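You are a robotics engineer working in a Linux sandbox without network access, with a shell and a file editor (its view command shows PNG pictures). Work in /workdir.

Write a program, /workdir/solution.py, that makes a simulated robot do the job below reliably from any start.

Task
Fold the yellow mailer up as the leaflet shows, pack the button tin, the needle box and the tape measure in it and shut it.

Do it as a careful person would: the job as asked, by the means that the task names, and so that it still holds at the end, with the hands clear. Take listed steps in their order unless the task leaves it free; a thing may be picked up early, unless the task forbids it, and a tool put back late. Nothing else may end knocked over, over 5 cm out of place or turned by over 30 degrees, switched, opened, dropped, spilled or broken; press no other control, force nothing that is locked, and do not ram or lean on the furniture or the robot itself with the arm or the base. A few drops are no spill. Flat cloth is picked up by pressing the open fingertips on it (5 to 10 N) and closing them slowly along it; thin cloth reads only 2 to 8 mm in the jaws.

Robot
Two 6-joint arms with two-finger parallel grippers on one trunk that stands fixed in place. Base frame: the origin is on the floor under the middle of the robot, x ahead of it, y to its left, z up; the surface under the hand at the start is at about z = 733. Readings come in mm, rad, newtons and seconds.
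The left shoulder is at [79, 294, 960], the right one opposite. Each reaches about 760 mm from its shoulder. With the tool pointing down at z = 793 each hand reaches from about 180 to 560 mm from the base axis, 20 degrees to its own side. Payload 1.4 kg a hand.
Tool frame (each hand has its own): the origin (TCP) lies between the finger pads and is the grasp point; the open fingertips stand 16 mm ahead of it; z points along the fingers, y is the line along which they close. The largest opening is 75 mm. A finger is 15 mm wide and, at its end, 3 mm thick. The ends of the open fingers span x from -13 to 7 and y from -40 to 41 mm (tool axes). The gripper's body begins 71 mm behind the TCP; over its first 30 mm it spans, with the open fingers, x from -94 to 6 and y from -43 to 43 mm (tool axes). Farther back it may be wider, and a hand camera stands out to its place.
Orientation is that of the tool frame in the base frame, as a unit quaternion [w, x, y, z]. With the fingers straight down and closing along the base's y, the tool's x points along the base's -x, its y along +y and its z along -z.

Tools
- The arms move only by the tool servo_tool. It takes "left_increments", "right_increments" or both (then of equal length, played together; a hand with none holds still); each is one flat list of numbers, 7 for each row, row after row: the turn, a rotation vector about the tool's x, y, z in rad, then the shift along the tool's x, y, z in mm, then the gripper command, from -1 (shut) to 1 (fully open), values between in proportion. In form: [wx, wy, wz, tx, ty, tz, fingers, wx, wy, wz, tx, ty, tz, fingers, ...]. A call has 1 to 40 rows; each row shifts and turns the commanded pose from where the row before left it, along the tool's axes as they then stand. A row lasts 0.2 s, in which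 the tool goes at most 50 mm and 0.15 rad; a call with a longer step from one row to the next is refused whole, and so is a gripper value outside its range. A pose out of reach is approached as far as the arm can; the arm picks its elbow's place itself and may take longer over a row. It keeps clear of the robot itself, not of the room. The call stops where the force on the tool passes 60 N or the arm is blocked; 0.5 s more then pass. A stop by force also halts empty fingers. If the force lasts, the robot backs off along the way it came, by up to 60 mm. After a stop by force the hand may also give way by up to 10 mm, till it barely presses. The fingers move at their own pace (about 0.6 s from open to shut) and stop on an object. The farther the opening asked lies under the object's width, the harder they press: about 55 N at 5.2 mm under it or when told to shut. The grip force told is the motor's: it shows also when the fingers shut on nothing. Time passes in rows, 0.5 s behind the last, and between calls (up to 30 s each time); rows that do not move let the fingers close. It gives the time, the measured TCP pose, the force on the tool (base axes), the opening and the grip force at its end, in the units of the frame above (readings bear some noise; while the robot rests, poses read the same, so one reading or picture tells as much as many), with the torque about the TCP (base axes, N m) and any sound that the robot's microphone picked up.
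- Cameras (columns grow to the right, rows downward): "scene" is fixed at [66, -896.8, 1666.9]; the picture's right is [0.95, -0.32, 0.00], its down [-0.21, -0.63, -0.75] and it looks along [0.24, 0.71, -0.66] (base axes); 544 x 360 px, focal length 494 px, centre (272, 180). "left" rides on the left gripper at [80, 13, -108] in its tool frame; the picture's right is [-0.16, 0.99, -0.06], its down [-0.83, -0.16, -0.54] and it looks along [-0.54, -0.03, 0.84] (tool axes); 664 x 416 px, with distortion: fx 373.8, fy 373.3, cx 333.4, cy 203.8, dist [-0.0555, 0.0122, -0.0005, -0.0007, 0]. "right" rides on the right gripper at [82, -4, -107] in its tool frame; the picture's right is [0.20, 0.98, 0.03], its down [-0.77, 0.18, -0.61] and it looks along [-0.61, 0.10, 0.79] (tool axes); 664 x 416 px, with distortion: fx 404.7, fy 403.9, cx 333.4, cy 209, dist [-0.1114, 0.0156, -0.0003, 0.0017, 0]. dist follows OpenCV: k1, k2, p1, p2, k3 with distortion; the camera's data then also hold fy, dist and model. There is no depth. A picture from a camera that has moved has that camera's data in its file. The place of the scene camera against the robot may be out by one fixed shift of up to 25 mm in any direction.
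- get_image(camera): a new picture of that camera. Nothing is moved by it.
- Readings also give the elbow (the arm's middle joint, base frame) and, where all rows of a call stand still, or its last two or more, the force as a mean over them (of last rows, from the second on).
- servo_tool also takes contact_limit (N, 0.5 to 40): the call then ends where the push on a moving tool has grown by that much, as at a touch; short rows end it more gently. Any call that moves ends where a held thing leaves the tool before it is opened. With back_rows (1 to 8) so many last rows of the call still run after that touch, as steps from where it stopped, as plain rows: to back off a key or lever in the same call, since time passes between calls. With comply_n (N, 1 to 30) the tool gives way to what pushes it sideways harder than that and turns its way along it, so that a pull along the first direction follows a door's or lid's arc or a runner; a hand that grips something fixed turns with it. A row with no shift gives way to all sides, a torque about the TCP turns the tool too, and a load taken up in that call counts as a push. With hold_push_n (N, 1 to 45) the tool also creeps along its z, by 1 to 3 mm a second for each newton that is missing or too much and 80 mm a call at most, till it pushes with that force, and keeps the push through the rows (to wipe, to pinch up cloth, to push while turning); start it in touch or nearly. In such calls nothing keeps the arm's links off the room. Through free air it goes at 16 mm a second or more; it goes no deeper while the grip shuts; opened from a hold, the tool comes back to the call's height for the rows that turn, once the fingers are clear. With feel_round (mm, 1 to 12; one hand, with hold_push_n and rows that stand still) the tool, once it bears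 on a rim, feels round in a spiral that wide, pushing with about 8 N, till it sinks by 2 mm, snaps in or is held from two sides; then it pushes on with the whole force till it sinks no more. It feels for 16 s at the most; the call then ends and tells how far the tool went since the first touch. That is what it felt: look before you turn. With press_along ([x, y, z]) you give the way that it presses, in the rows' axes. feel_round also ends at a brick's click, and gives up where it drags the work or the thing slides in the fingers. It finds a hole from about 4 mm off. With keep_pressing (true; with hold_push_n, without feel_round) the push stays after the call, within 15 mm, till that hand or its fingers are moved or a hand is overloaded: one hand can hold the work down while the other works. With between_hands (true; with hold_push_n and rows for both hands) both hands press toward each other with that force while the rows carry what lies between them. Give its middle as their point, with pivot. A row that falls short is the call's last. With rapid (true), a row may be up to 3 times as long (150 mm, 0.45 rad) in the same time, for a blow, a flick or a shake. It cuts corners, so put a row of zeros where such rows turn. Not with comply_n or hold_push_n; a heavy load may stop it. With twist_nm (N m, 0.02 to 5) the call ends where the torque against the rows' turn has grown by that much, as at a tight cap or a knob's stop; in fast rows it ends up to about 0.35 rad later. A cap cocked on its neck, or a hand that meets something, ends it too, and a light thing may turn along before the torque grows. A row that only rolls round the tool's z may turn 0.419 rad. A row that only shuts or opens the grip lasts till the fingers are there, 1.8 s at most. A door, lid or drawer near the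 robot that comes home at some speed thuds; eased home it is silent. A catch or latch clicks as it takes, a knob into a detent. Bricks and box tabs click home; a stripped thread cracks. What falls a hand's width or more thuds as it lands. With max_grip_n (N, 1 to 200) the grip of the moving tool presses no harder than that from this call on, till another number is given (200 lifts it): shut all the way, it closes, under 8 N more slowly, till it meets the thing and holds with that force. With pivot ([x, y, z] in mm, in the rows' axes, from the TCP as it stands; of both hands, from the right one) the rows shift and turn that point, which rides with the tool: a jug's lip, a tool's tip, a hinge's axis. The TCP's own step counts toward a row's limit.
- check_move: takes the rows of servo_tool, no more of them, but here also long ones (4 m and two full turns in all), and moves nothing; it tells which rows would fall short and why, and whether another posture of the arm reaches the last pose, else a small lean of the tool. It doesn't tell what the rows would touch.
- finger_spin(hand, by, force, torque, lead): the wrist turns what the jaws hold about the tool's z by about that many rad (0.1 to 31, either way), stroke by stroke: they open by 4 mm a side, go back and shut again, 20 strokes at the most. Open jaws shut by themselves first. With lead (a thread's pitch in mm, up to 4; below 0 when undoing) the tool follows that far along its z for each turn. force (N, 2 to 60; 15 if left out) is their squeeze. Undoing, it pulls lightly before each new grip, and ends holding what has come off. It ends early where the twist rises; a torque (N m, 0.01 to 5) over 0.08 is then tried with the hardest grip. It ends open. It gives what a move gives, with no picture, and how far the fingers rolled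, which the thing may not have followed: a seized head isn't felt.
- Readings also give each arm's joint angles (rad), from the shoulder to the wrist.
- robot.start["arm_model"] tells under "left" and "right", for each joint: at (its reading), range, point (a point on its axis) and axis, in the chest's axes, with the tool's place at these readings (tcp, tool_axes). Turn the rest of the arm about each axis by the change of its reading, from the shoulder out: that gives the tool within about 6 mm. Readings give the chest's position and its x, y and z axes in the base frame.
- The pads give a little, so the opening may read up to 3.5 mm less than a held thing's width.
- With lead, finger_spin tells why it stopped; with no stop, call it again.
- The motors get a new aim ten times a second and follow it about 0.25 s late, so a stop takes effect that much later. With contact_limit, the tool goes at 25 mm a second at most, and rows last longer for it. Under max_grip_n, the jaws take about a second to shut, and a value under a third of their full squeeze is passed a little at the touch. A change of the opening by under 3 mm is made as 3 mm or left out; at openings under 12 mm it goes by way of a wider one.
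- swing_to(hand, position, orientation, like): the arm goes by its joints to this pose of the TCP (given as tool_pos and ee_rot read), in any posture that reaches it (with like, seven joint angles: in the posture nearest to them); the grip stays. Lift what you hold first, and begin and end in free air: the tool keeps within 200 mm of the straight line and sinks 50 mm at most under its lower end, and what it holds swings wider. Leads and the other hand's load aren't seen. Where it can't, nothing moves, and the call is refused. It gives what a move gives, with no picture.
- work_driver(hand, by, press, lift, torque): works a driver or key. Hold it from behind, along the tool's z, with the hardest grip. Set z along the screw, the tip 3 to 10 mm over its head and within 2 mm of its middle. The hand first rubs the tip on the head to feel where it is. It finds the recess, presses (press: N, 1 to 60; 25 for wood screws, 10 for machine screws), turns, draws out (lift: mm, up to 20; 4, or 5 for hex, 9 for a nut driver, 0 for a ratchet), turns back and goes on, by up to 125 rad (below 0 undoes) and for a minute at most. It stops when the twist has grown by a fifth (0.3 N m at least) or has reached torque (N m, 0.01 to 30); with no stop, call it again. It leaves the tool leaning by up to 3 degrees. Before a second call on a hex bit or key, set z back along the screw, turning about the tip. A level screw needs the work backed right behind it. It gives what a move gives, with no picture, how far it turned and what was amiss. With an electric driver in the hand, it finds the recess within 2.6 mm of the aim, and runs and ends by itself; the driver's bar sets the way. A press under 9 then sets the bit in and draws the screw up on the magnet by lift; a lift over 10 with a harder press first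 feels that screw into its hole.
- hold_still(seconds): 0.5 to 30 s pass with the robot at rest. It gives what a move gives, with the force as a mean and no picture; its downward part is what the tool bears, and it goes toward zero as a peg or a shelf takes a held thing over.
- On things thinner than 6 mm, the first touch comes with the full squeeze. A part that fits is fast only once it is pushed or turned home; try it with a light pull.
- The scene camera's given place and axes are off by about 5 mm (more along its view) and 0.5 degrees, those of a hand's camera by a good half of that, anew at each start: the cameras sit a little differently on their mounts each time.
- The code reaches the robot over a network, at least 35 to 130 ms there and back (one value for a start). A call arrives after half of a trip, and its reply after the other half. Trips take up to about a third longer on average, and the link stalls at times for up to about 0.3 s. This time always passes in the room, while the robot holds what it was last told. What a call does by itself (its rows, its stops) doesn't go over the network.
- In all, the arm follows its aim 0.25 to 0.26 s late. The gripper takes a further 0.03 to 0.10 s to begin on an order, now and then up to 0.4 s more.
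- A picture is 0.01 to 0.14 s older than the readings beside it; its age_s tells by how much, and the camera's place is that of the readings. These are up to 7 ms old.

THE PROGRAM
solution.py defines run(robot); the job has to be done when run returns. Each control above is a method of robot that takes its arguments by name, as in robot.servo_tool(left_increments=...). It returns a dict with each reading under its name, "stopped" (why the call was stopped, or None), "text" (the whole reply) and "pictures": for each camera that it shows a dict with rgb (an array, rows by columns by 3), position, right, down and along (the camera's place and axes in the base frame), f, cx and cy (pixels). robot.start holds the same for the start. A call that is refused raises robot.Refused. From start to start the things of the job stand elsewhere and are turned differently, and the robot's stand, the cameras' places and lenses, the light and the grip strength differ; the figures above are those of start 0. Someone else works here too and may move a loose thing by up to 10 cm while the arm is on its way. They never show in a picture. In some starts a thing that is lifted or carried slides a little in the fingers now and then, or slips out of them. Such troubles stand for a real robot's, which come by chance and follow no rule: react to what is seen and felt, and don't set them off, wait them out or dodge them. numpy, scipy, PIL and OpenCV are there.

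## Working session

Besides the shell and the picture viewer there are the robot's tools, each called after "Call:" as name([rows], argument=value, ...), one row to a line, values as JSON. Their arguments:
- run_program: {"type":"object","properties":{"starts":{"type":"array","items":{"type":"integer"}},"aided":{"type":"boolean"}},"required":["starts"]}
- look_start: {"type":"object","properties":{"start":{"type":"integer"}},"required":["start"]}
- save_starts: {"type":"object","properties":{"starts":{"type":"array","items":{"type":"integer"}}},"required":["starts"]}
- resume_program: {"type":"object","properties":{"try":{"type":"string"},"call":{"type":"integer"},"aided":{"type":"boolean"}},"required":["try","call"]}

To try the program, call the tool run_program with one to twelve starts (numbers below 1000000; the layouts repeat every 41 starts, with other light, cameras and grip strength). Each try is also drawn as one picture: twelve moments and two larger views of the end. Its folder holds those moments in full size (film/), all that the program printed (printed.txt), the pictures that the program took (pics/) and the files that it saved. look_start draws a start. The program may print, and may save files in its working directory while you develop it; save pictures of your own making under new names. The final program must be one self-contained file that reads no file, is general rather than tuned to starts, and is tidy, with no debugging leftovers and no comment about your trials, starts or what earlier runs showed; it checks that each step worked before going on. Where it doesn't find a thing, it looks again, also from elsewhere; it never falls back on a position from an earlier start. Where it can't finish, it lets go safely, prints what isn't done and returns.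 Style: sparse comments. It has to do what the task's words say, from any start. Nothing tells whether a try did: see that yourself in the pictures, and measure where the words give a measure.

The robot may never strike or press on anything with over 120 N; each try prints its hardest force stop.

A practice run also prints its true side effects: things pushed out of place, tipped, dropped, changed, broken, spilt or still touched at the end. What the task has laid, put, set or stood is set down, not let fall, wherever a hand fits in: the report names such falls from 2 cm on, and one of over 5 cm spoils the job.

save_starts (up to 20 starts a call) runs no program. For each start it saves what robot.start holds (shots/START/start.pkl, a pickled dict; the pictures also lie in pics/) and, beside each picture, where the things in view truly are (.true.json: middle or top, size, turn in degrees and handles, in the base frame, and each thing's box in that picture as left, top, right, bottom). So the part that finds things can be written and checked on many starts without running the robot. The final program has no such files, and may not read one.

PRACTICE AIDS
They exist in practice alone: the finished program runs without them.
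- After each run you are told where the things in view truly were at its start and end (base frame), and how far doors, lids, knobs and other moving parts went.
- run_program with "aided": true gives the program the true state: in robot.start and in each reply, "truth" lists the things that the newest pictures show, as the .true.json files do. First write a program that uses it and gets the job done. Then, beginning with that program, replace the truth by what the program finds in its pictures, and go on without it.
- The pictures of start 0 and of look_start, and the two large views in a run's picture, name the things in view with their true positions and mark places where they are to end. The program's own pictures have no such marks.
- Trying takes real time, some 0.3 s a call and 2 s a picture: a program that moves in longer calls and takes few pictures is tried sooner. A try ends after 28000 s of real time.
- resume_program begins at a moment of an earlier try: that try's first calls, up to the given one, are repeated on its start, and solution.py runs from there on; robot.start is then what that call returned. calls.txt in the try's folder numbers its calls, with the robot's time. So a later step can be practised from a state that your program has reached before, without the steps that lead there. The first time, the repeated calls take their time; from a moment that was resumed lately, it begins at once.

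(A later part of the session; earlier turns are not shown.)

Call:
run_program(starts=[0,3,5,6,7,17,15,34], aided=true)

```text
start 0: the program ran to its end; ended at 41 s after 51 calls; force stops 0; side effects: none; picture: runs/065_start0/film.png
truly, at the start (base frame, mm): yellow mailer middle [418.0, -3.0, 735.0], turned -28.0 degrees; button tin middle [293.0, 209.0, 746.0], turned -171.0 degrees; yellow mailer inside top [420.0, 1.0, 736.0], turned -28.0 degrees; needle box middle [635.0, 321.0, 744.0], turned 172.0 degrees; tape measure middle [477.0, -244.0, 743.0], turned -159.0 degrees; yellow mailer left lid wing middle [404.0, 200.0, 735.0], turned to 0.0 degrees (shut 90.0, open 0.0); yellow mailer left back ear middle [351.0, 129.0, 735.0], turned to 0.0 degrees (shut 90.0, open 0.0); yellow mailer left wall top middle [279.0, 70.0, 735.0], turned to 0.0 degrees (shut 90.0, open 0.0); yellow mailer left inner wall middle [252.0, 84.0, 735.0], turned to 0.0 degrees (shut 90.0, open 0.0); yellow mailer left outer wall middle [306.0, 56.0, 735.0], turned to -0.0 degrees (shut 90.0, open 0.0); yellow mailer front wall middle [378.0, -79.0, 735.0], turned to 0.0 degrees (shut 90.0, open 0.0); yellow mailer left front ear middle [271.0, -22.0, 735.0], turned to -0.0 degrees (shut 90.0, open 0.0); yellow mailer lid middle [498.0, 149.0, 735.0], turned to -0.0 degrees (shut 90.0, open 0.0); yellow mailer back wall middle [458.0, 74.0, 735.0], turned to -0.0 degrees (shut 90.0, open 0.0); yellow mailer tuck flap middle [536.0, 221.0, 735.0], turned to -0.0 degrees (shut 90.0, open 0.0); yellow mailer right front ear middle [485.0, -135.0, 735.0], turned to -0.0 degrees (shut 90.0, open 0.0)
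truly, at the end (base frame, mm): yellow mailer middle [418.0, -3.0, 735.0], turned -28.0 degrees; button tin middle [293.0, 209.0, 746.0], turned -171.0 degrees; yellow mailer inside top [420.0, 1.0, 736.0], turned -28.0 degrees; needle box middle [635.0, 321.0, 744.0], turned 172.0 degrees; tape measure middle [477.0, -244.0, 743.0], turned -159.0 degrees; yellow mailer left back ear middle [351.0, 129.0, 735.0], turned to 0.0 degrees (shut 90.0, open 0.0); yellow mailer front wall middle [378.0, -79.0, 735.0], turned to 0.0 degrees (shut 90.0, open 0.0); yellow mailer left outer wall middle [306.0, 56.0, 735.0], turned to -0.0 degrees (shut 90.0, open 0.0); yellow mailer left wall top middle [279.0, 70.0, 735.0], turned to 0.0 degrees (shut 90.0, open 0.0); yellow mailer left inner wall middle [252.0, 84.0, 735.0], turned to 0.0 degrees (shut 90.0, open 0.0); yellow mailer left lid wing middle [404.0, 200.0, 735.0], turned to 0.0 degrees (shut 90.0, open 0.0); yellow mailer left front ear middle [271.0, -22.0, 735.0], turned to -0.0 degrees (shut 90.0, open 0.0); yellow mailer back wall middle [458.0, 74.0, 735.0], turned to -0.0 degrees (shut 90.0, open 0.0); yellow mailer right front ear middle [485.0, -135.0, 735.0], turned to -0.0 degrees (shut 90.0, open 0.0); yellow mailer lid middle [498.0, 149.0, 735.0], turned to -0.0 degrees (shut 90.0, open 0.0); yellow mailer right outer wall middle [529.0, -62.0, 735.0], turned to -0.0 degrees (shut 90.0, open 0.0)
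truly, parts that move: yellow mailer left lid wing turns from 90 (shut) to 0 (open) degrees: 0 at the start, 0 to 0 on the way, 0 at the end; yellow mailer left back ear turns from 90 (shut) to 0 (open) degrees: 0 at the start, 0 to 0 on the way, 0 at the end; yellow mailer left wall top turns from 90 (shut) to 0 (open) degrees: 0 at the start, 0 to 0 on the way, 0 at the end; yellow mailer left inner wall turns from 90 (shut) to 0 (open) degrees: 0 at the start, 0 to 0 on the way, 0 at the end; yellow mailer left outer wall turns from 90 (shut) to 0 (open) degrees: -0 at the start, -0 to -0 on the way, -0 at the end; yellow mailer front wall turns from 90 (shut) to 0 (open) degrees: 0 at the start, 0 to 0 on the way, 0 at the end; yellow mailer left front ear turns from 90 (shut) to 0 (open) degrees: -0 at the start, -0 to -0 on the way, -0 at the end; yellow mailer lid turns from 90 (shut) to 0 (open) degrees: -0 at the start, -0 to -0 on the way, -0 at the end

start 3: the program ran to its end; ended at 45 s after 51 calls; force stops 0; side effects: none; picture: runs/065_start3/film.png
truly, at the start (base frame, mm): yellow mailer middle [318.0, -76.0, 722.0], turned -117.0 degrees; button tin middle [369.0, -339.0, 733.0], turned -159.0 degrees; yellow mailer inside top [322.0, -78.0, 724.0], turned -117.0 degrees; needle box middle [561.0, 268.0, 731.0], turned -28.0 degrees; tape measure middle [339.0, 230.0, 730.0], turned -120.0 degrees; yellow mailer left inner wall middle [404.0, 90.0, 722.0], turned to 0.0 degrees (shut 90.0, open 0.0); yellow mailer left wall top middle [390.0, 63.0, 722.0], turned to 0.0 degrees (shut 90.0, open 0.0); yellow mailer left front ear middle [298.0, 70.0, 722.0], turned to -0.0 degrees (shut 90.0, open 0.0); yellow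 mailer left outer wall middle [376.0, 35.0, 722.0], turned to -0.0 degrees (shut 90.0, open 0.0); yellow mailer front wall middle [241.0, -37.0, 722.0], turned to 0.0 degrees (shut 90.0, open 0.0); yellow mailer left back ear middle [449.0, -8.0, 722.0], turned to 0.0 degrees (shut 90.0, open 0.0); yellow mailer right front ear middle [187.0, -145.0, 722.0], turned to -0.0 degrees (shut 90.0, open 0.0); yellow mailer right outer wall middle [260.0, -188.0, 722.0], turned to -0.0 degrees (shut 90.0, open 0.0); yellow mailer right wall top middle [246.0, -216.0, 722.0], turned to 0.0 degrees (shut 90.0, open 0.0); yellow mailer back wall middle [395.0, -116.0, 722.0], turned to -0.0 degrees (shut 90.0, open 0.0); yellow mailer right inner wall middle [232.0, -243.0, 722.0], turned to 0.0 degrees (shut 90.0, open 0.0)
truly, at the end (base frame, mm): yellow mailer middle [318.0, -76.0, 722.0], turned -117.0 degrees; button tin middle [369.0, -339.0, 733.0], turned -159.0 degrees; yellow mailer inside top [322.0, -78.0, 724.0], turned -117.0 degrees; needle box middle [561.0, 268.0, 731.0], turned -28.0 degrees; tape measure middle [339.0, 230.0, 730.0], turned -120.0 degrees; yellow mailer left front ear middle [298.0, 70.0, 722.0], turned to -0.0 degrees (shut 90.0, open 0.0); yellow mailer back wall middle [395.0, -116.0, 722.0], turned to -0.0 degrees (shut 90.0, open 0.0); yellow mailer left inner wall middle [404.0, 90.0, 722.0], turned to 0.0 degrees (shut 90.0, open 0.0); yellow mailer left wall top middle [390.0, 63.0, 722.0], turned to 0.0 degrees (shut 90.0, open 0.0); yellow mailer left outer wall middle [376.0, 35.0, 722.0], turned to -0.0 degrees (shut 90.0, open 0.0); yellow mailer right outer wall middle [260.0, -188.0, 722.0], turned to -0.0 degrees (shut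 90.0, open 0.0); yellow mailer right back ear middle [338.0, -223.0, 722.0], turned to 0.0 degrees (shut 90.0, open 0.0); yellow mailer front wall middle [241.0, -37.0, 722.0], turned to 0.0 degrees (shut 90.0, open 0.0); yellow mailer right wall top middle [246.0, -216.0, 722.0], turned to 0.0 degrees (shut 90.0, open 0.0); yellow mailer lid middle [470.0, -155.0, 722.0], turned to -0.0 degrees (shut 90.0, open 0.0); yellow mailer right front ear middle [187.0, -145.0, 722.0], turned to -0.0 degrees (shut 90.0, open 0.0)
truly, parts that move: yellow mailer left inner wall turns from 90 (shut) to 0 (open) degrees: 0 at the start, 0 to 0 on the way, 0 at the end; yellow mailer left wall top turns from 90 (shut) to 0 (open) degrees: 0 at the start, 0 to 0 on the way, 0 at the end; yellow mailer left front ear turns from 90 (shut) to 0 (open) degrees: -0 at the start, -0 to -0 on the way, -0 at the end; yellow mailer left outer wall turns from 90 (shut) to 0 (open) degrees: -0 at the start, -0 to -0 on the way, -0 at the end; yellow mailer front wall turns from 90 (shut) to 0 (open) degrees: 0 at the start, 0 to 0 on the way, 0 at the end; yellow mailer left back ear turns from 90 (shut) to 0 (open) degrees: 0 at the start, 0 to 0 on the way, 0 at the end; yellow mailer right front ear turns from 90 (shut) to 0 (open) degrees: -0 at the start, -0 to -0 on the way, -0 at the end; yellow mailer right outer wall turns from 90 (shut) to 0 (open) degrees: -0 at the start, -0 to -0 on the way, -0 at the end

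start 5: the program ran to its end; ended at 43 s after 51 calls; force stops 0; side effects: none; picture: runs/065_start5/film.png
truly, at the start (base frame, mm): yellow mailer middle [391.0, -244.0, 727.0], turned 21.0 degrees; button tin middle [266.0, 151.0, 737.0], turned 96.0 degrees; yellow mailer inside top [389.0, -241.0, 728.0], turned 21.0 degrees; needle box middle [343.0, 87.0, 735.0], turned 140.0 degrees; tape measure middle [327.0, -454.0, 735.0], turned 141.0 degrees; yellow mailer left wall top middle [245.0, -301.0, 727.0], turned to 0.0 degrees (shut 90.0, open 0.0); yellow mailer left outer wall middle [273.0, -290.0, 727.0], turned to -0.0 degrees (shut 90.0, open 0.0); yellow mailer left inner wall middle [216.0, -312.0, 727.0], turned to 0.0 degrees (shut 90.0, open 0.0); yellow mailer tuck flap middle [300.0, -9.0, 727.0], turned to -0.0 degrees (shut 90.0, open 0.0); yellow mailer left front ear middle [309.0, -367.0, 727.0], turned to -0.0 degrees (shut 90.0, open 0.0); yellow mailer left back ear middle [247.0, -208.0, 727.0], turned to 0.0 degrees (shut 90.0, open 0.0); yellow mailer lid middle [329.0, -84.0, 727.0], turned to -0.0 degrees (shut 90.0, open 0.0); yellow mailer left lid wing middle [229.0, -122.0, 727.0], turned to 0.0 degrees (shut 90.0, open 0.0); yellow mailer front wall middle [422.0, -325.0, 727.0], turned to 0.0 degrees (shut 90.0, open 0.0); yellow mailer right lid wing middle [428.0, -44.0, 727.0], turned to 0.0 degrees (shut 90.0, open 0.0); yellow mailer back wall middle [360.0, -163.0, 727.0], turned to -0.0 degrees (shut 90.0, open 0.0)
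truly, at the end (base frame, mm): yellow mailer middle [391.0, -244.0, 727.0], turned 21.0 degrees; button tin middle [266.0, 151.0, 737.0], turned 96.0 degrees; yellow mailer inside top [389.0, -241.0, 728.0], turned 21.0 degrees; needle box middle [343.0, 87.0, 735.0], turned 140.0 degrees; tape measure middle [327.0, -454.0, 735.0], turned 141.0 degrees; yellow mailer lid middle [329.0, -84.0, 727.0], turned to -0.0 degrees (shut 90.0, open 0.0); yellow mailer back wall middle [360.0, -163.0, 727.0], turned to -0.0 degrees (shut 90.0, open 0.0); yellow mailer left lid wing middle [229.0, -122.0, 727.0], turned to 0.0 degrees (shut 90.0, open 0.0); yellow mailer right lid wing middle [428.0, -44.0, 727.0], turned to 0.0 degrees (shut 90.0, open 0.0); yellow mailer tuck flap middle [300.0, -9.0, 727.0], turned to -0.0 degrees (shut 90.0, open 0.0); yellow mailer left back ear middle [247.0, -208.0, 727.0], turned to 0.0 degrees (shut 90.0, open 0.0); yellow mailer right back ear middle [473.0, -121.0, 727.0], turned to 0.0 degrees (shut 90.0, open 0.0); yellow mailer left outer wall middle [273.0, -290.0, 727.0], turned to -0.0 degrees (shut 90.0, open 0.0); yellow mailer right outer wall middle [508.0, -199.0, 727.0], turned to -0.0 degrees (shut 90.0, open 0.0); yellow mailer left wall top middle [245.0, -301.0, 727.0], turned to 0.0 degrees (shut 90.0, open 0.0); yellow mailer right wall top middle [537.0, -188.0, 727.0], turned to 0.0 degrees (shut 90.0, open 0.0)
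truly, parts that move: yellow mailer left wall top turns from 90 (shut) to 0 (open) degrees: 0 at the start, 0 to 0 on the way, 0 at the end; yellow mailer left outer wall turns from 90 (shut) to 0 (open) degrees: -0 at the start, -0 to -0 on the way, -0 at the end; yellow mailer left inner wall turns from 90 (shut) to 0 (open) degrees: 0 at the start, 0 to 0 on the way, 0 at the end; yellow mailer tuck flap turns from 90 (shut) to 0 (open) degrees: -0 at the start, -0 to -0 on the way, -0 at the end; yellow mailer left front ear turns from 90 (shut) to 0 (open) degrees: -0 at the start, -0 to -0 on the way, -0 at the end; yellow mailer left back ear turns from 90 (shut) to 0 (open) degrees: 0 at the start, 0 to 0 on the way, 0 at the end; yellow mailer lid turns from 90 (shut) to 0 (open) degrees: -0 at the start, -0 to -0 on the way, -0 at the end; yellow mailer left lid wing turns from 90 (shut) to 0 (open) degrees: 0 at the start, 0 to 0 on the way, 0 at the end

start 6: the program ran to its end; ended at 42 s after 51 calls; force stops 0; side effects: none; picture: runs/065_start6/film.png
truly, at the start (base frame, mm): yellow mailer middle [454.0, -165.0, 724.0], turned -90.0 degrees; button tin middle [509.0, 110.0, 734.0], turned -124.0 degrees; yellow mailer inside top [458.0, -165.0, 726.0], turned -90.0 degrees; needle box middle [326.0, 190.0, 732.0], turned -86.0 degrees; tape measure middle [598.0, -379.0, 733.0], turned -142.0 degrees; yellow mailer right front ear middle [368.0, -286.0, 724.0], turned to -0.0 degrees (shut 90.0, open 0.0); yellow mailer front wall middle [368.0, -165.0, 724.0], turned to 0.0 degrees (shut 90.0, open 0.0); yellow mailer right outer wall middle [453.0, -291.0, 724.0], turned to -0.0 degrees (shut 90.0, open 0.0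); yellow mailer right wall top middle [453.0, -322.0, 724.0], turned to 0.0 degrees (shut 90.0, open 0.0); yellow mailer right inner wall middle [453.0, -353.0, 724.0], turned to 0.0 degrees (shut 90.0, open 0.0); yellow mailer left front ear middle [370.0, -44.0, 724.0], turned to -0.0 degrees (shut 90.0, open 0.0); yellow mailer right back ear middle [539.0, -287.0, 724.0], turned to 0.0 degrees (shut 90.0, open 0.0); yellow mailer left inner wall middle [455.0, 22.0, 724.0], turned to 0.0 degrees (shut 90.0, open 0.0); yellow mailer left wall top middle [455.0, -9.0, 724.0], turned to 0.0 degrees (shut 90.0, open 0.0); yellow mailer back wall middle [541.0, -166.0, 724.0], turned to -0.0 degrees (shut 90.0, open 0.0); yellow mailer left outer wall middle [455.0, -39.0, 724.0], turned to -0.0 degrees (shut 90.0, open 0.0)
truly, at the end (base frame, mm): yellow mailer middle [454.0, -165.0, 724.0], turned -90.0 degrees; button tin middle [509.0, 110.0, 734.0], turned -124.0 degrees; yellow mailer inside top [458.0, -165.0, 726.0], turned -90.0 degrees; needle box middle [326.0, 190.0, 732.0], turned -86.0 degrees; tape measure middle [598.0, -379.0, 733.0], turned -142.0 degrees; yellow mailer front wall middle [368.0, -165.0, 724.0], turned to 0.0 degrees (shut 90.0, open 0.0); yellow mailer left front ear middle [370.0, -44.0, 724.0], turned to -0.0 degrees (shut 90.0, open 0.0); yellow mailer left outer wall middle [455.0, -39.0, 724.0], turned to -0.0 degrees (shut 90.0, open 0.0); yellow mailer left inner wall middle [455.0, 22.0, 724.0], turned to 0.0 degrees (shut 90.0, open 0.0); yellow mailer left wall top middle [455.0, -9.0, 724.0], turned to 0.0 degrees (shut 90.0, open 0.0); yellow mailer right front ear middle [368.0, -286.0, 724.0], turned to -0.0 degrees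 (shut 90.0, open 0.0); yellow mailer right outer wall middle [453.0, -291.0, 724.0], turned to -0.0 degrees (shut 90.0, open 0.0); yellow mailer back wall middle [541.0, -166.0, 724.0], turned to -0.0 degrees (shut 90.0, open 0.0); yellow mailer left back ear middle [540.0, -45.0, 724.0], turned to 0.0 degrees (shut 90.0, open 0.0); yellow mailer right wall top middle [453.0, -322.0, 724.0], turned to 0.0 degrees (shut 90.0, open 0.0); yellow mailer right inner wall middle [453.0, -353.0, 724.0], turned to 0.0 degrees (shut 90.0, open 0.0)
truly, parts that move: yellow mailer right front ear turns from 90 (shut) to 0 (open) degrees: -0 at the start, -0 to -0 on the way, -0 at the end; yellow mailer front wall turns from 90 (shut) to 0 (open) degrees: 0 at the start, 0 to 0 on the way, 0 at the end; yellow mailer right outer wall turns from 90 (shut) to 0 (open) degrees: -0 at the start, -0 to -0 on the way, -0 at the end; yellow mailer right wall top turns from 90 (shut) to 0 (open) degrees: 0 at the start, 0 to 0 on the way, 0 at the end; yellow mailer right inner wall turns from 90 (shut) to 0 (open) degrees: 0 at the start, 0 to 0 on the way, 0 at the end; yellow mailer left front ear turns from 90 (shut) to 0 (open) degrees: -0 at the start, -0 to -0 on the way, -0 at the end; yellow mailer right back ear turns from 90 (shut) to 0 (open) degrees: 0 at the start, 0 to 0 on the way, 0 at the end; yellow mailer left inner wall turns from 90 (shut) to 0 (open) degrees: 0 at the start, 0 to 0 on the way, 0 at the end

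start 7: the program ran to its end; ended at 44 s after 51 calls; force stops 0; side effects: none; picture: runs/065_start7/film.png
truly, at the start (base frame, mm): yellow mailer middle [553.0, -67.0, 728.0], turned 76.0 degrees; button tin middle [671.0, -401.0, 738.0], turned -22.0 degrees; yellow mailer inside top [549.0, -66.0, 729.0], turned 76.0 degrees; needle box middle [584.0, 292.0, 736.0], turned -95.0 degrees; tape measure middle [413.0, 263.0, 736.0], turned -35.0 degrees; yellow mailer right lid wing middle [411.0, 79.0, 728.0], turned to 0.0 degrees (shut 90.0, open 0.0); yellow mailer tuck flap middle [308.0, -5.0, 728.0], turned to -0.0 degrees (shut 90.0, open 0.0); yellow mailer lid middle [386.0, -25.0, 728.0], turned to -0.0 degrees (shut 90.0, open 0.0); yellow mailer right back ear middle [500.0, 71.0, 728.0], turned to 0.0 degrees (shut 90.0, open 0.0); yellow mailer back wall middle [469.0, -46.0, 728.0], turned to -0.0 degrees (shut 90.0, open 0.0); yellow mailer left lid wing middle [359.0, -128.0, 728.0], turned to 0.0 degrees (shut 90.0, open 0.0); yellow mailer right wall top middle [591.0, 85.0, 728.0], turned to 0.0 degrees (shut 90.0, open 0.0); yellow mailer right outer wall middle [584.0, 55.0, 728.0], turned to -0.0 degrees (shut 90.0, open 0.0); yellow mailer right inner wall middle [599.0, 115.0, 728.0], turned to 0.0 degrees (shut 90.0, open 0.0); yellow mailer left inner wall middle [507.0, -248.0, 728.0], turned to 0.0 degrees (shut 90.0, open 0.0); yellow mailer left back ear middle [441.0, -163.0, 728.0], turned to 0.0 degrees (shut 90.0, open 0.0)
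truly, at the end (base frame, mm): yellow mailer middle [553.0, -67.0, 728.0], turned 76.0 degrees; button tin middle [671.0, -401.0, 738.0], turned -22.0 degrees; yellow mailer inside top [549.0, -66.0, 729.0], turned 76.0 degrees; needle box middle [584.0, 292.0, 736.0], turned -95.0 degrees; tape measure middle [413.0, 263.0, 736.0], turned -35.0 degrees; yellow mailer left lid wing middle [359.0, -128.0, 728.0], turned to 0.0 degrees (shut 90.0, open 0.0); yellow mailer right lid wing middle [411.0, 79.0, 728.0], turned to 0.0 degrees (shut 90.0, open 0.0); yellow mailer lid middle [386.0, -25.0, 728.0], turned to -0.0 degrees (shut 90.0, open 0.0); yellow mailer left back ear middle [441.0, -163.0, 728.0], turned to 0.0 degrees (shut 90.0, open 0.0); yellow mailer tuck flap middle [308.0, -5.0, 728.0], turned to -0.0 degrees (shut 90.0, open 0.0); yellow mailer back wall middle [469.0, -46.0, 728.0], turned to -0.0 degrees (shut 90.0, open 0.0); yellow mailer right back ear middle [500.0, 71.0, 728.0], turned to 0.0 degrees (shut 90.0, open 0.0); yellow mailer left outer wall middle [522.0, -189.0, 728.0], turned to -0.0 degrees (shut 90.0, open 0.0); yellow mailer left wall top middle [514.0, -219.0, 728.0], turned to 0.0 degrees (shut 90.0, open 0.0); yellow mailer left inner wall middle [507.0, -248.0, 728.0], turned to 0.0 degrees (shut 90.0, open 0.0); yellow mailer right outer wall middle [584.0, 55.0, 728.0], turned to -0.0 degrees (shut 90.0, open 0.0)
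truly, parts that move: yellow mailer right lid wing turns from 90 (shut) to 0 (open) degrees: 0 at the start, 0 to 0 on the way, 0 at the end; yellow mailer tuck flap turns from 90 (shut) to 0 (open) degrees: -0 at the start, -0 to -0 on the way, -0 at the end; yellow mailer lid turns from 90 (shut) to 0 (open) degrees: -0 at the start, -0 to -0 on the way, -0 at the end; yellow mailer right back ear turns from 90 (shut) to 0 (open) degrees: 0 at the start, 0 to 0 on the way, 0 at the end; yellow mailer back wall turns from 90 (shut) to 0 (open) degrees: -0 at the start, -0 to -0 on the way, -0 at the end; yellow mailer left lid wing turns from 90 (shut) to 0 (open) degrees: 0 at the start, 0 to 0 on the way, 0 at the end; yellow mailer right wall top turns from 90 (shut) to 0 (open) degrees: 0 at the start, 0 to 0 on the way, 0 at the end; yellow mailer right outer wall turns from 90 (shut) to 0 (open) degrees: -0 at the start, -0 to -0 on the way, -0 at the end

start 17: the program ran to its end; ended at 42 s after 51 calls; force stops 0; side effects: none; picture: runs/065_start17/film.png
truly, at the start (base frame, mm): yellow mailer middle [451.0, 70.0, 723.0], turned -163.0 degrees; button tin middle [537.0, 300.0, 733.0], turned -60.0 degrees; yellow mailer inside top [452.0, 66.0, 725.0], turned -163.0 degrees; needle box middle [421.0, -296.0, 731.0], turned -134.0 degrees; tape measure middle [348.0, 230.0, 732.0], turned -120.0 degrees; yellow mailer right inner wall middle [272.0, 16.0, 723.0], turned to -0.0 degrees (shut 90.0, open 0.0); yellow mailer right wall top middle [301.0, 25.0, 723.0], turned to -0.0 degrees (shut 90.0, open 0.0); yellow mailer right back ear middle [359.0, -46.0, 723.0], turned to 0.0 degrees (shut 90.0, open 0.0); yellow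 mailer right outer wall middle [330.0, 34.0, 723.0], turned to -0.0 degrees (shut 90.0, open 0.0); yellow mailer right front ear middle [311.0, 117.0, 723.0], turned to -0.0 degrees (shut 90.0, open 0.0); yellow mailer front wall middle [426.0, 153.0, 723.0], turned to 0.0 degrees (shut 90.0, open 0.0); yellow mailer right lid wing middle [398.0, -126.0, 723.0], turned to 0.0 degrees (shut 90.0, open 0.0); yellow mailer back wall middle [476.0, -13.0, 723.0], turned to -0.0 degrees (shut 90.0, open 0.0); yellow mailer left front ear middle [543.0, 186.0, 723.0], turned to -0.0 degrees (shut 90.0, open 0.0); yellow mailer lid middle [500.0, -94.0, 723.0], turned to -0.0 degrees (shut 90.0, open 0.0); yellow mailer left outer wall middle [572.0, 106.0, 723.0], turned to -0.0 degrees (shut 90.0, open 0.0)
truly, at the end (base frame, mm): yellow mailer middle [451.0, 70.0, 723.0], turned -163.0 degrees; button tin middle [537.0, 300.0, 733.0], turned -60.0 degrees; yellow mailer inside top [452.0, 66.0, 725.0], turned -163.0 degrees; needle box middle [421.0, -296.0, 731.0], turned -134.0 degrees; tape measure middle [348.0, 230.0, 732.0], turned -120.0 degrees; yellow mailer right front ear middle [311.0, 117.0, 723.0], turned to -0.0 degrees (shut 90.0, open 0.0); yellow mailer right lid wing middle [398.0, -126.0, 723.0], turned to 0.0 degrees (shut 90.0, open 0.0); yellow mailer right back ear middle [359.0, -46.0, 723.0], turned to 0.0 degrees (shut 90.0, open 0.0); yellow mailer right outer wall middle [330.0, 34.0, 723.0], turned to -0.0 degrees (shut 90.0, open 0.0); yellow mailer front wall middle [426.0, 153.0, 723.0], turned to 0.0 degrees (shut 90.0, open 0.0); yellow mailer right wall top middle [301.0, 25.0, 723.0], turned to -0.0 degrees (shut 90.0, open 0.0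); yellow mailer right inner wall middle [272.0, 16.0, 723.0], turned to -0.0 degrees (shut 90.0, open 0.0); yellow mailer lid middle [500.0, -94.0, 723.0], turned to -0.0 degrees (shut 90.0, open 0.0); yellow mailer back wall middle [476.0, -13.0, 723.0], turned to -0.0 degrees (shut 90.0, open 0.0); yellow mailer tuck flap middle [523.0, -172.0, 723.0], turned to -0.0 degrees (shut 90.0, open 0.0); yellow mailer left front ear middle [543.0, 186.0, 723.0], turned to -0.0 degrees (shut 90.0, open 0.0)
truly, parts that move: yellow mailer right inner wall turns from 90 (shut) to 0 (open) degrees: -0 at the start, -0 to -0 on the way, -0 at the end; yellow mailer right wall top turns from 90 (shut) to 0 (open) degrees: -0 at the start, -0 to -0 on the way, -0 at the end; yellow mailer right back ear turns from 90 (shut) to 0 (open) degrees: 0 at the start, 0 to 0 on the way, 0 at the end; yellow mailer right outer wall turns from 90 (shut) to 0 (open) degrees: -0 at the start, -0 to -0 on the way, -0 at the end; yellow mailer right front ear turns from 90 (shut) to 0 (open) degrees: -0 at the start, -0 to -0 on the way, -0 at the end; yellow mailer front wall turns from 90 (shut) to 0 (open) degrees: 0 at the start, 0 to 0 on the way, 0 at the end; yellow mailer right lid wing turns from 90 (shut) to 0 (open) degrees: 0 at the start, 0 to 0 on the way, 0 at the end; yellow mailer back wall turns from 90 (shut) to 0 (open) degrees: -0 at the start, -0 to -0 on the way, -0 at the end

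start 15: the program ran to its end; ended at 43 s after 51 calls; force stops 0; side effects: none; picture: runs/065_start15/film.png
truly, at the start (base frame, mm): yellow mailer middle [480.0, -60.0, 731.0], turned -39.0 degrees; button tin middle [432.0, 272.0, 741.0], turned -89.0 degrees; yellow mailer inside top [482.0, -57.0, 733.0], turned -39.0 degrees; needle box middle [445.0, 187.0, 739.0], turned -163.0 degrees; tape measure middle [501.0, -347.0, 740.0], turned 117.0 degrees; yellow mailer front wall middle [426.0, -127.0, 731.0], turned to 0.0 degrees (shut 90.0, open 0.0); yellow mailer left front ear middle [332.0, -51.0, 731.0], turned to -0.0 degrees (shut 90.0, open 0.0); yellow mailer right front ear middle [521.0, -202.0, 731.0], turned to -0.0 degrees (shut 90.0, open 0.0); yellow mailer left inner wall middle [333.0, 57.0, 731.0], turned to 0.0 degrees (shut 90.0, open 0.0); yellow mailer left wall top middle [357.0, 38.0, 731.0], turned to 0.0 degrees (shut 90.0, open 0.0); yellow mailer left outer wall middle [381.0, 19.0, 731.0], turned to -0.0 degrees (shut 90.0, open 0.0); yellow mailer right outer wall middle [578.0, -138.0, 731.0], turned to -0.0 degrees (shut 90.0, open 0.0); yellow mailer left back ear middle [438.0, 82.0, 731.0], turned to 0.0 degrees (shut 90.0, open 0.0); yellow mailer right wall top middle [602.0, -157.0, 731.0], turned to 0.0 degrees (shut 90.0, open 0.0); yellow mailer back wall middle [534.0, 8.0, 731.0], turned to -0.0 degrees (shut 90.0, open 0.0); yellow mailer right inner wall middle [626.0, -176.0, 731.0], turned to 0.0 degrees (shut 90.0, open 0.0)
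truly, at the end (base frame, mm): yellow mailer middle [480.0, -60.0, 731.0], turned -39.0 degrees; button tin middle [432.0, 272.0, 741.0], turned -89.0 degrees; yellow mailer inside top [482.0, -57.0, 733.0], turned -39.0 degrees; needle box middle [445.0, 187.0, 739.0], turned -163.0 degrees; tape measure middle [501.0, -347.0, 740.0], turned 117.0 degrees; yellow mailer left inner wall middle [333.0, 57.0, 731.0], turned to 0.0 degrees (shut 90.0, open 0.0); yellow mailer front wall middle [426.0, -127.0, 731.0], turned to 0.0 degrees (shut 90.0, open 0.0); yellow mailer left front ear middle [332.0, -51.0, 731.0], turned to -0.0 degrees (shut 90.0, open 0.0); yellow mailer left wall top middle [357.0, 38.0, 731.0], turned to 0.0 degrees (shut 90.0, open 0.0); yellow mailer left back ear middle [438.0, 82.0, 731.0], turned to 0.0 degrees (shut 90.0, open 0.0); yellow mailer left outer wall middle [381.0, 19.0, 731.0], turned to -0.0 degrees (shut 90.0, open 0.0); yellow mailer left lid wing middle [504.0, 142.0, 731.0], turned to 0.0 degrees (shut 90.0, open 0.0); yellow mailer right front ear middle [521.0, -202.0, 731.0], turned to -0.0 degrees (shut 90.0, open 0.0); yellow mailer back wall middle [534.0, 8.0, 731.0], turned to -0.0 degrees (shut 90.0, open 0.0); yellow mailer right outer wall middle [578.0, -138.0, 731.0], turned to -0.0 degrees (shut 90.0, open 0.0); yellow mailer lid middle [587.0, 74.0, 731.0], turned to -0.0 degrees (shut 90.0, open 0.0)
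truly, parts that move: yellow mailer front wall turns from 90 (shut) to 0 (open) degrees: 0 at the start, 0 to 0 on the way, 0 at the end; yellow mailer left front ear turns from 90 (shut) to 0 (open) degrees: -0 at the start, -0 to -0 on the way, -0 at the end; yellow mailer right front ear turns from 90 (shut) to 0 (open) degrees: -0 at the start, -0 to -0 on the way, -0 at the end; yellow mailer left inner wall turns from 90 (shut) to 0 (open) degrees: 0 at the start, 0 to 0 on the way, 0 at the end; yellow mailer left wall top turns from 90 (shut) to 0 (open) degrees: 0 at the start, 0 to 0 on the way, 0 at the end; yellow mailer left outer wall turns from 90 (shut) to 0 (open) degrees: -0 at the start, -0 to -0 on the way, -0 at the end; yellow mailer right outer wall turns from 90 (shut) to 0 (open) degrees: -0 at the start, -0 to -0 on the way, -0 at the end; yellow mailer left back ear turns from 90 (shut) to 0 (open) degrees: 0 at the start, 0 to 0 on the way, 0 at the end

start 34: the program ran to its end; ended at 43 s after 51 calls; force stops 0; side effects: none; picture: runs/065_start34/film.png
truly, at the start (base frame, mm): yellow mailer middle [385.0, 0.0, 736.0], turned -97.0 degrees; button tin middle [548.0, 224.0, 746.0], turned 153.0 degrees; yellow mailer inside top [389.0, 0.0, 738.0], turned -97.0 degrees; needle box middle [536.0, 289.0, 745.0], turned -170.0 degrees; tape measure middle [483.0, -292.0, 744.0], turned 131.0 degrees; yellow mailer right front ear middle [286.0, -110.0, 736.0], turned to -0.0 degrees (shut 90.0, open 0.0); yellow mailer right outer wall middle [370.0, -125.0, 736.0], turned to -0.0 degrees (shut 90.0, open 0.0); yellow mailer right wall top middle [367.0, -155.0, 736.0], turned to 0.0 degrees (shut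 90.0, open 0.0); yellow mailer front wall middle [299.0, 10.0, 736.0], turned to 0.0 degrees (shut 90.0, open 0.0); yellow mailer right inner wall middle [363.0, -185.0, 736.0], turned to 0.0 degrees (shut 90.0, open 0.0); yellow mailer right back ear middle [455.0, -129.0, 736.0], turned to 0.0 degrees (shut 90.0, open 0.0); yellow mailer back wall middle [471.0, -9.0, 736.0], turned to -0.0 degrees (shut 90.0, open 0.0); yellow mailer left front ear middle [314.0, 130.0, 736.0], turned to -0.0 degrees (shut 90.0, open 0.0); yellow mailer right lid wing middle [544.0, -126.0, 736.0], turned to 0.0 degrees (shut 90.0, open 0.0); yellow mailer left outer wall middle [399.0, 126.0, 736.0], turned to -0.0 degrees (shut 90.0, open 0.0); yellow mailer lid middle [555.0, -19.0, 736.0], turned to -0.0 degrees (shut 90.0, open 0.0)
truly, at the end (base frame, mm): yellow mailer middle [385.0, 0.0, 736.0], turned -97.0 degrees; button tin middle [548.0, 224.0, 746.0], turned 153.0 degrees; yellow mailer inside top [389.0, 0.0, 738.0], turned -97.0 degrees; needle box middle [536.0, 289.0, 745.0], turned -170.0 degrees; tape measure middle [483.0, -292.0, 744.0], turned 131.0 degrees; yellow mailer right outer wall middle [370.0, -125.0, 736.0], turned to -0.0 degrees (shut 90.0, open 0.0); yellow mailer left front ear middle [314.0, 130.0, 736.0], turned to -0.0 degrees (shut 90.0, open 0.0); yellow mailer right wall top middle [367.0, -155.0, 736.0], turned to 0.0 degrees (shut 90.0, open 0.0); yellow mailer right front ear middle [286.0, -110.0, 736.0], turned to -0.0 degrees (shut 90.0, open 0.0); yellow mailer left outer wall middle [399.0, 126.0, 736.0], turned to -0.0 degrees (shut 90.0, open 0.0); yellow mailer right inner wall middle [363.0, -185.0, 736.0], turned to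 0.0 degrees (shut 90.0, open 0.0); yellow mailer left wall top middle [403.0, 156.0, 736.0], turned to 0.0 degrees (shut 90.0, open 0.0); yellow mailer left inner wall middle [406.0, 186.0, 736.0], turned to 0.0 degrees (shut 90.0, open 0.0); yellow mailer right back ear middle [455.0, -129.0, 736.0], turned to 0.0 degrees (shut 90.0, open 0.0); yellow mailer front wall middle [299.0, 10.0, 736.0], turned to 0.0 degrees (shut 90.0, open 0.0); yellow mailer left back ear middle [483.0, 111.0, 736.0], turned to 0.0 degrees (shut 90.0, open 0.0)
truly, parts that move: yellow mailer right front ear turns from 90 (shut) to 0 (open) degrees: -0 at the start, -0 to -0 on the way, -0 at the end; yellow mailer right outer wall turns from 90 (shut) to 0 (open) degrees: -0 at the start, -0 to -0 on the way, -0 at the end; yellow mailer right wall top turns from 90 (shut) to 0 (open) degrees: 0 at the start, 0 to 0 on the way, 0 at the end; yellow mailer front wall turns from 90 (shut) to 0 (open) degrees: 0 at the start, 0 to 0 on the way, 0 at the end; yellow mailer right inner wall turns from 90 (shut) to 0 (open) degrees: 0 at the start, 0 to 0 on the way, 0 at the end; yellow mailer right back ear turns from 90 (shut) to 0 (open) degrees: 0 at the start, 0 to 0 on the way, 0 at the end; yellow mailer back wall turns from 90 (shut) to 0 (open) degrees: -0 at the start, -0 to -0 on the way, -0 at the end; yellow mailer left front ear turns from 90 (shut) to 0 (open) degrees: -0 at the start, -0 to -0 on the way, -0 at the end
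```

```bash
cd /workdir && ls && ls src && cat b.sh dr.sh
```

```text
b.sh
cal.pkl
ck
clear.py
crop.py
devcal.pkl
devcal.py
dr.sh
dry.py
keep.pkl
lib.py
log.pkl
mont.py
pics
reach.py
rep.py
runs
shots
solution.py
src
start0
stiff.pkl
t.py
t0.py
t1.py
t10.py
t11.py
t12.py
t13.py
t2.py
t20.py
t21.py
t22.py
t23.py
t24.py
t25.py
t26.py
t27.py
t3.py
t4.py
t5.py
t6.py
t7.py
t8.py
t9.py
v.sh
arm.py
box.py
cam.py
dev.py
e1.py
e10.py
e11.py
e12.py
e13.py
e13_full.py
e14.py
e2.py
e3.py
e4.py
e5.py
e6.py
e7.py
e8.py
e9.py
kin.py
rig.py
rig0.py
sight.py
track.py
cat src/kin.py src/cam.py src/arm.py src/box.py src/rig.py src/track.py src/sight.py $(for k in $@; do echo src/$k.py; done) > solution.py
python3 dry.py ${1:-37} 2>&1 | tr '\n' ' ' | sed 's/ 0[.0]* / /g' | tail -c ${2:-400}; echo
```

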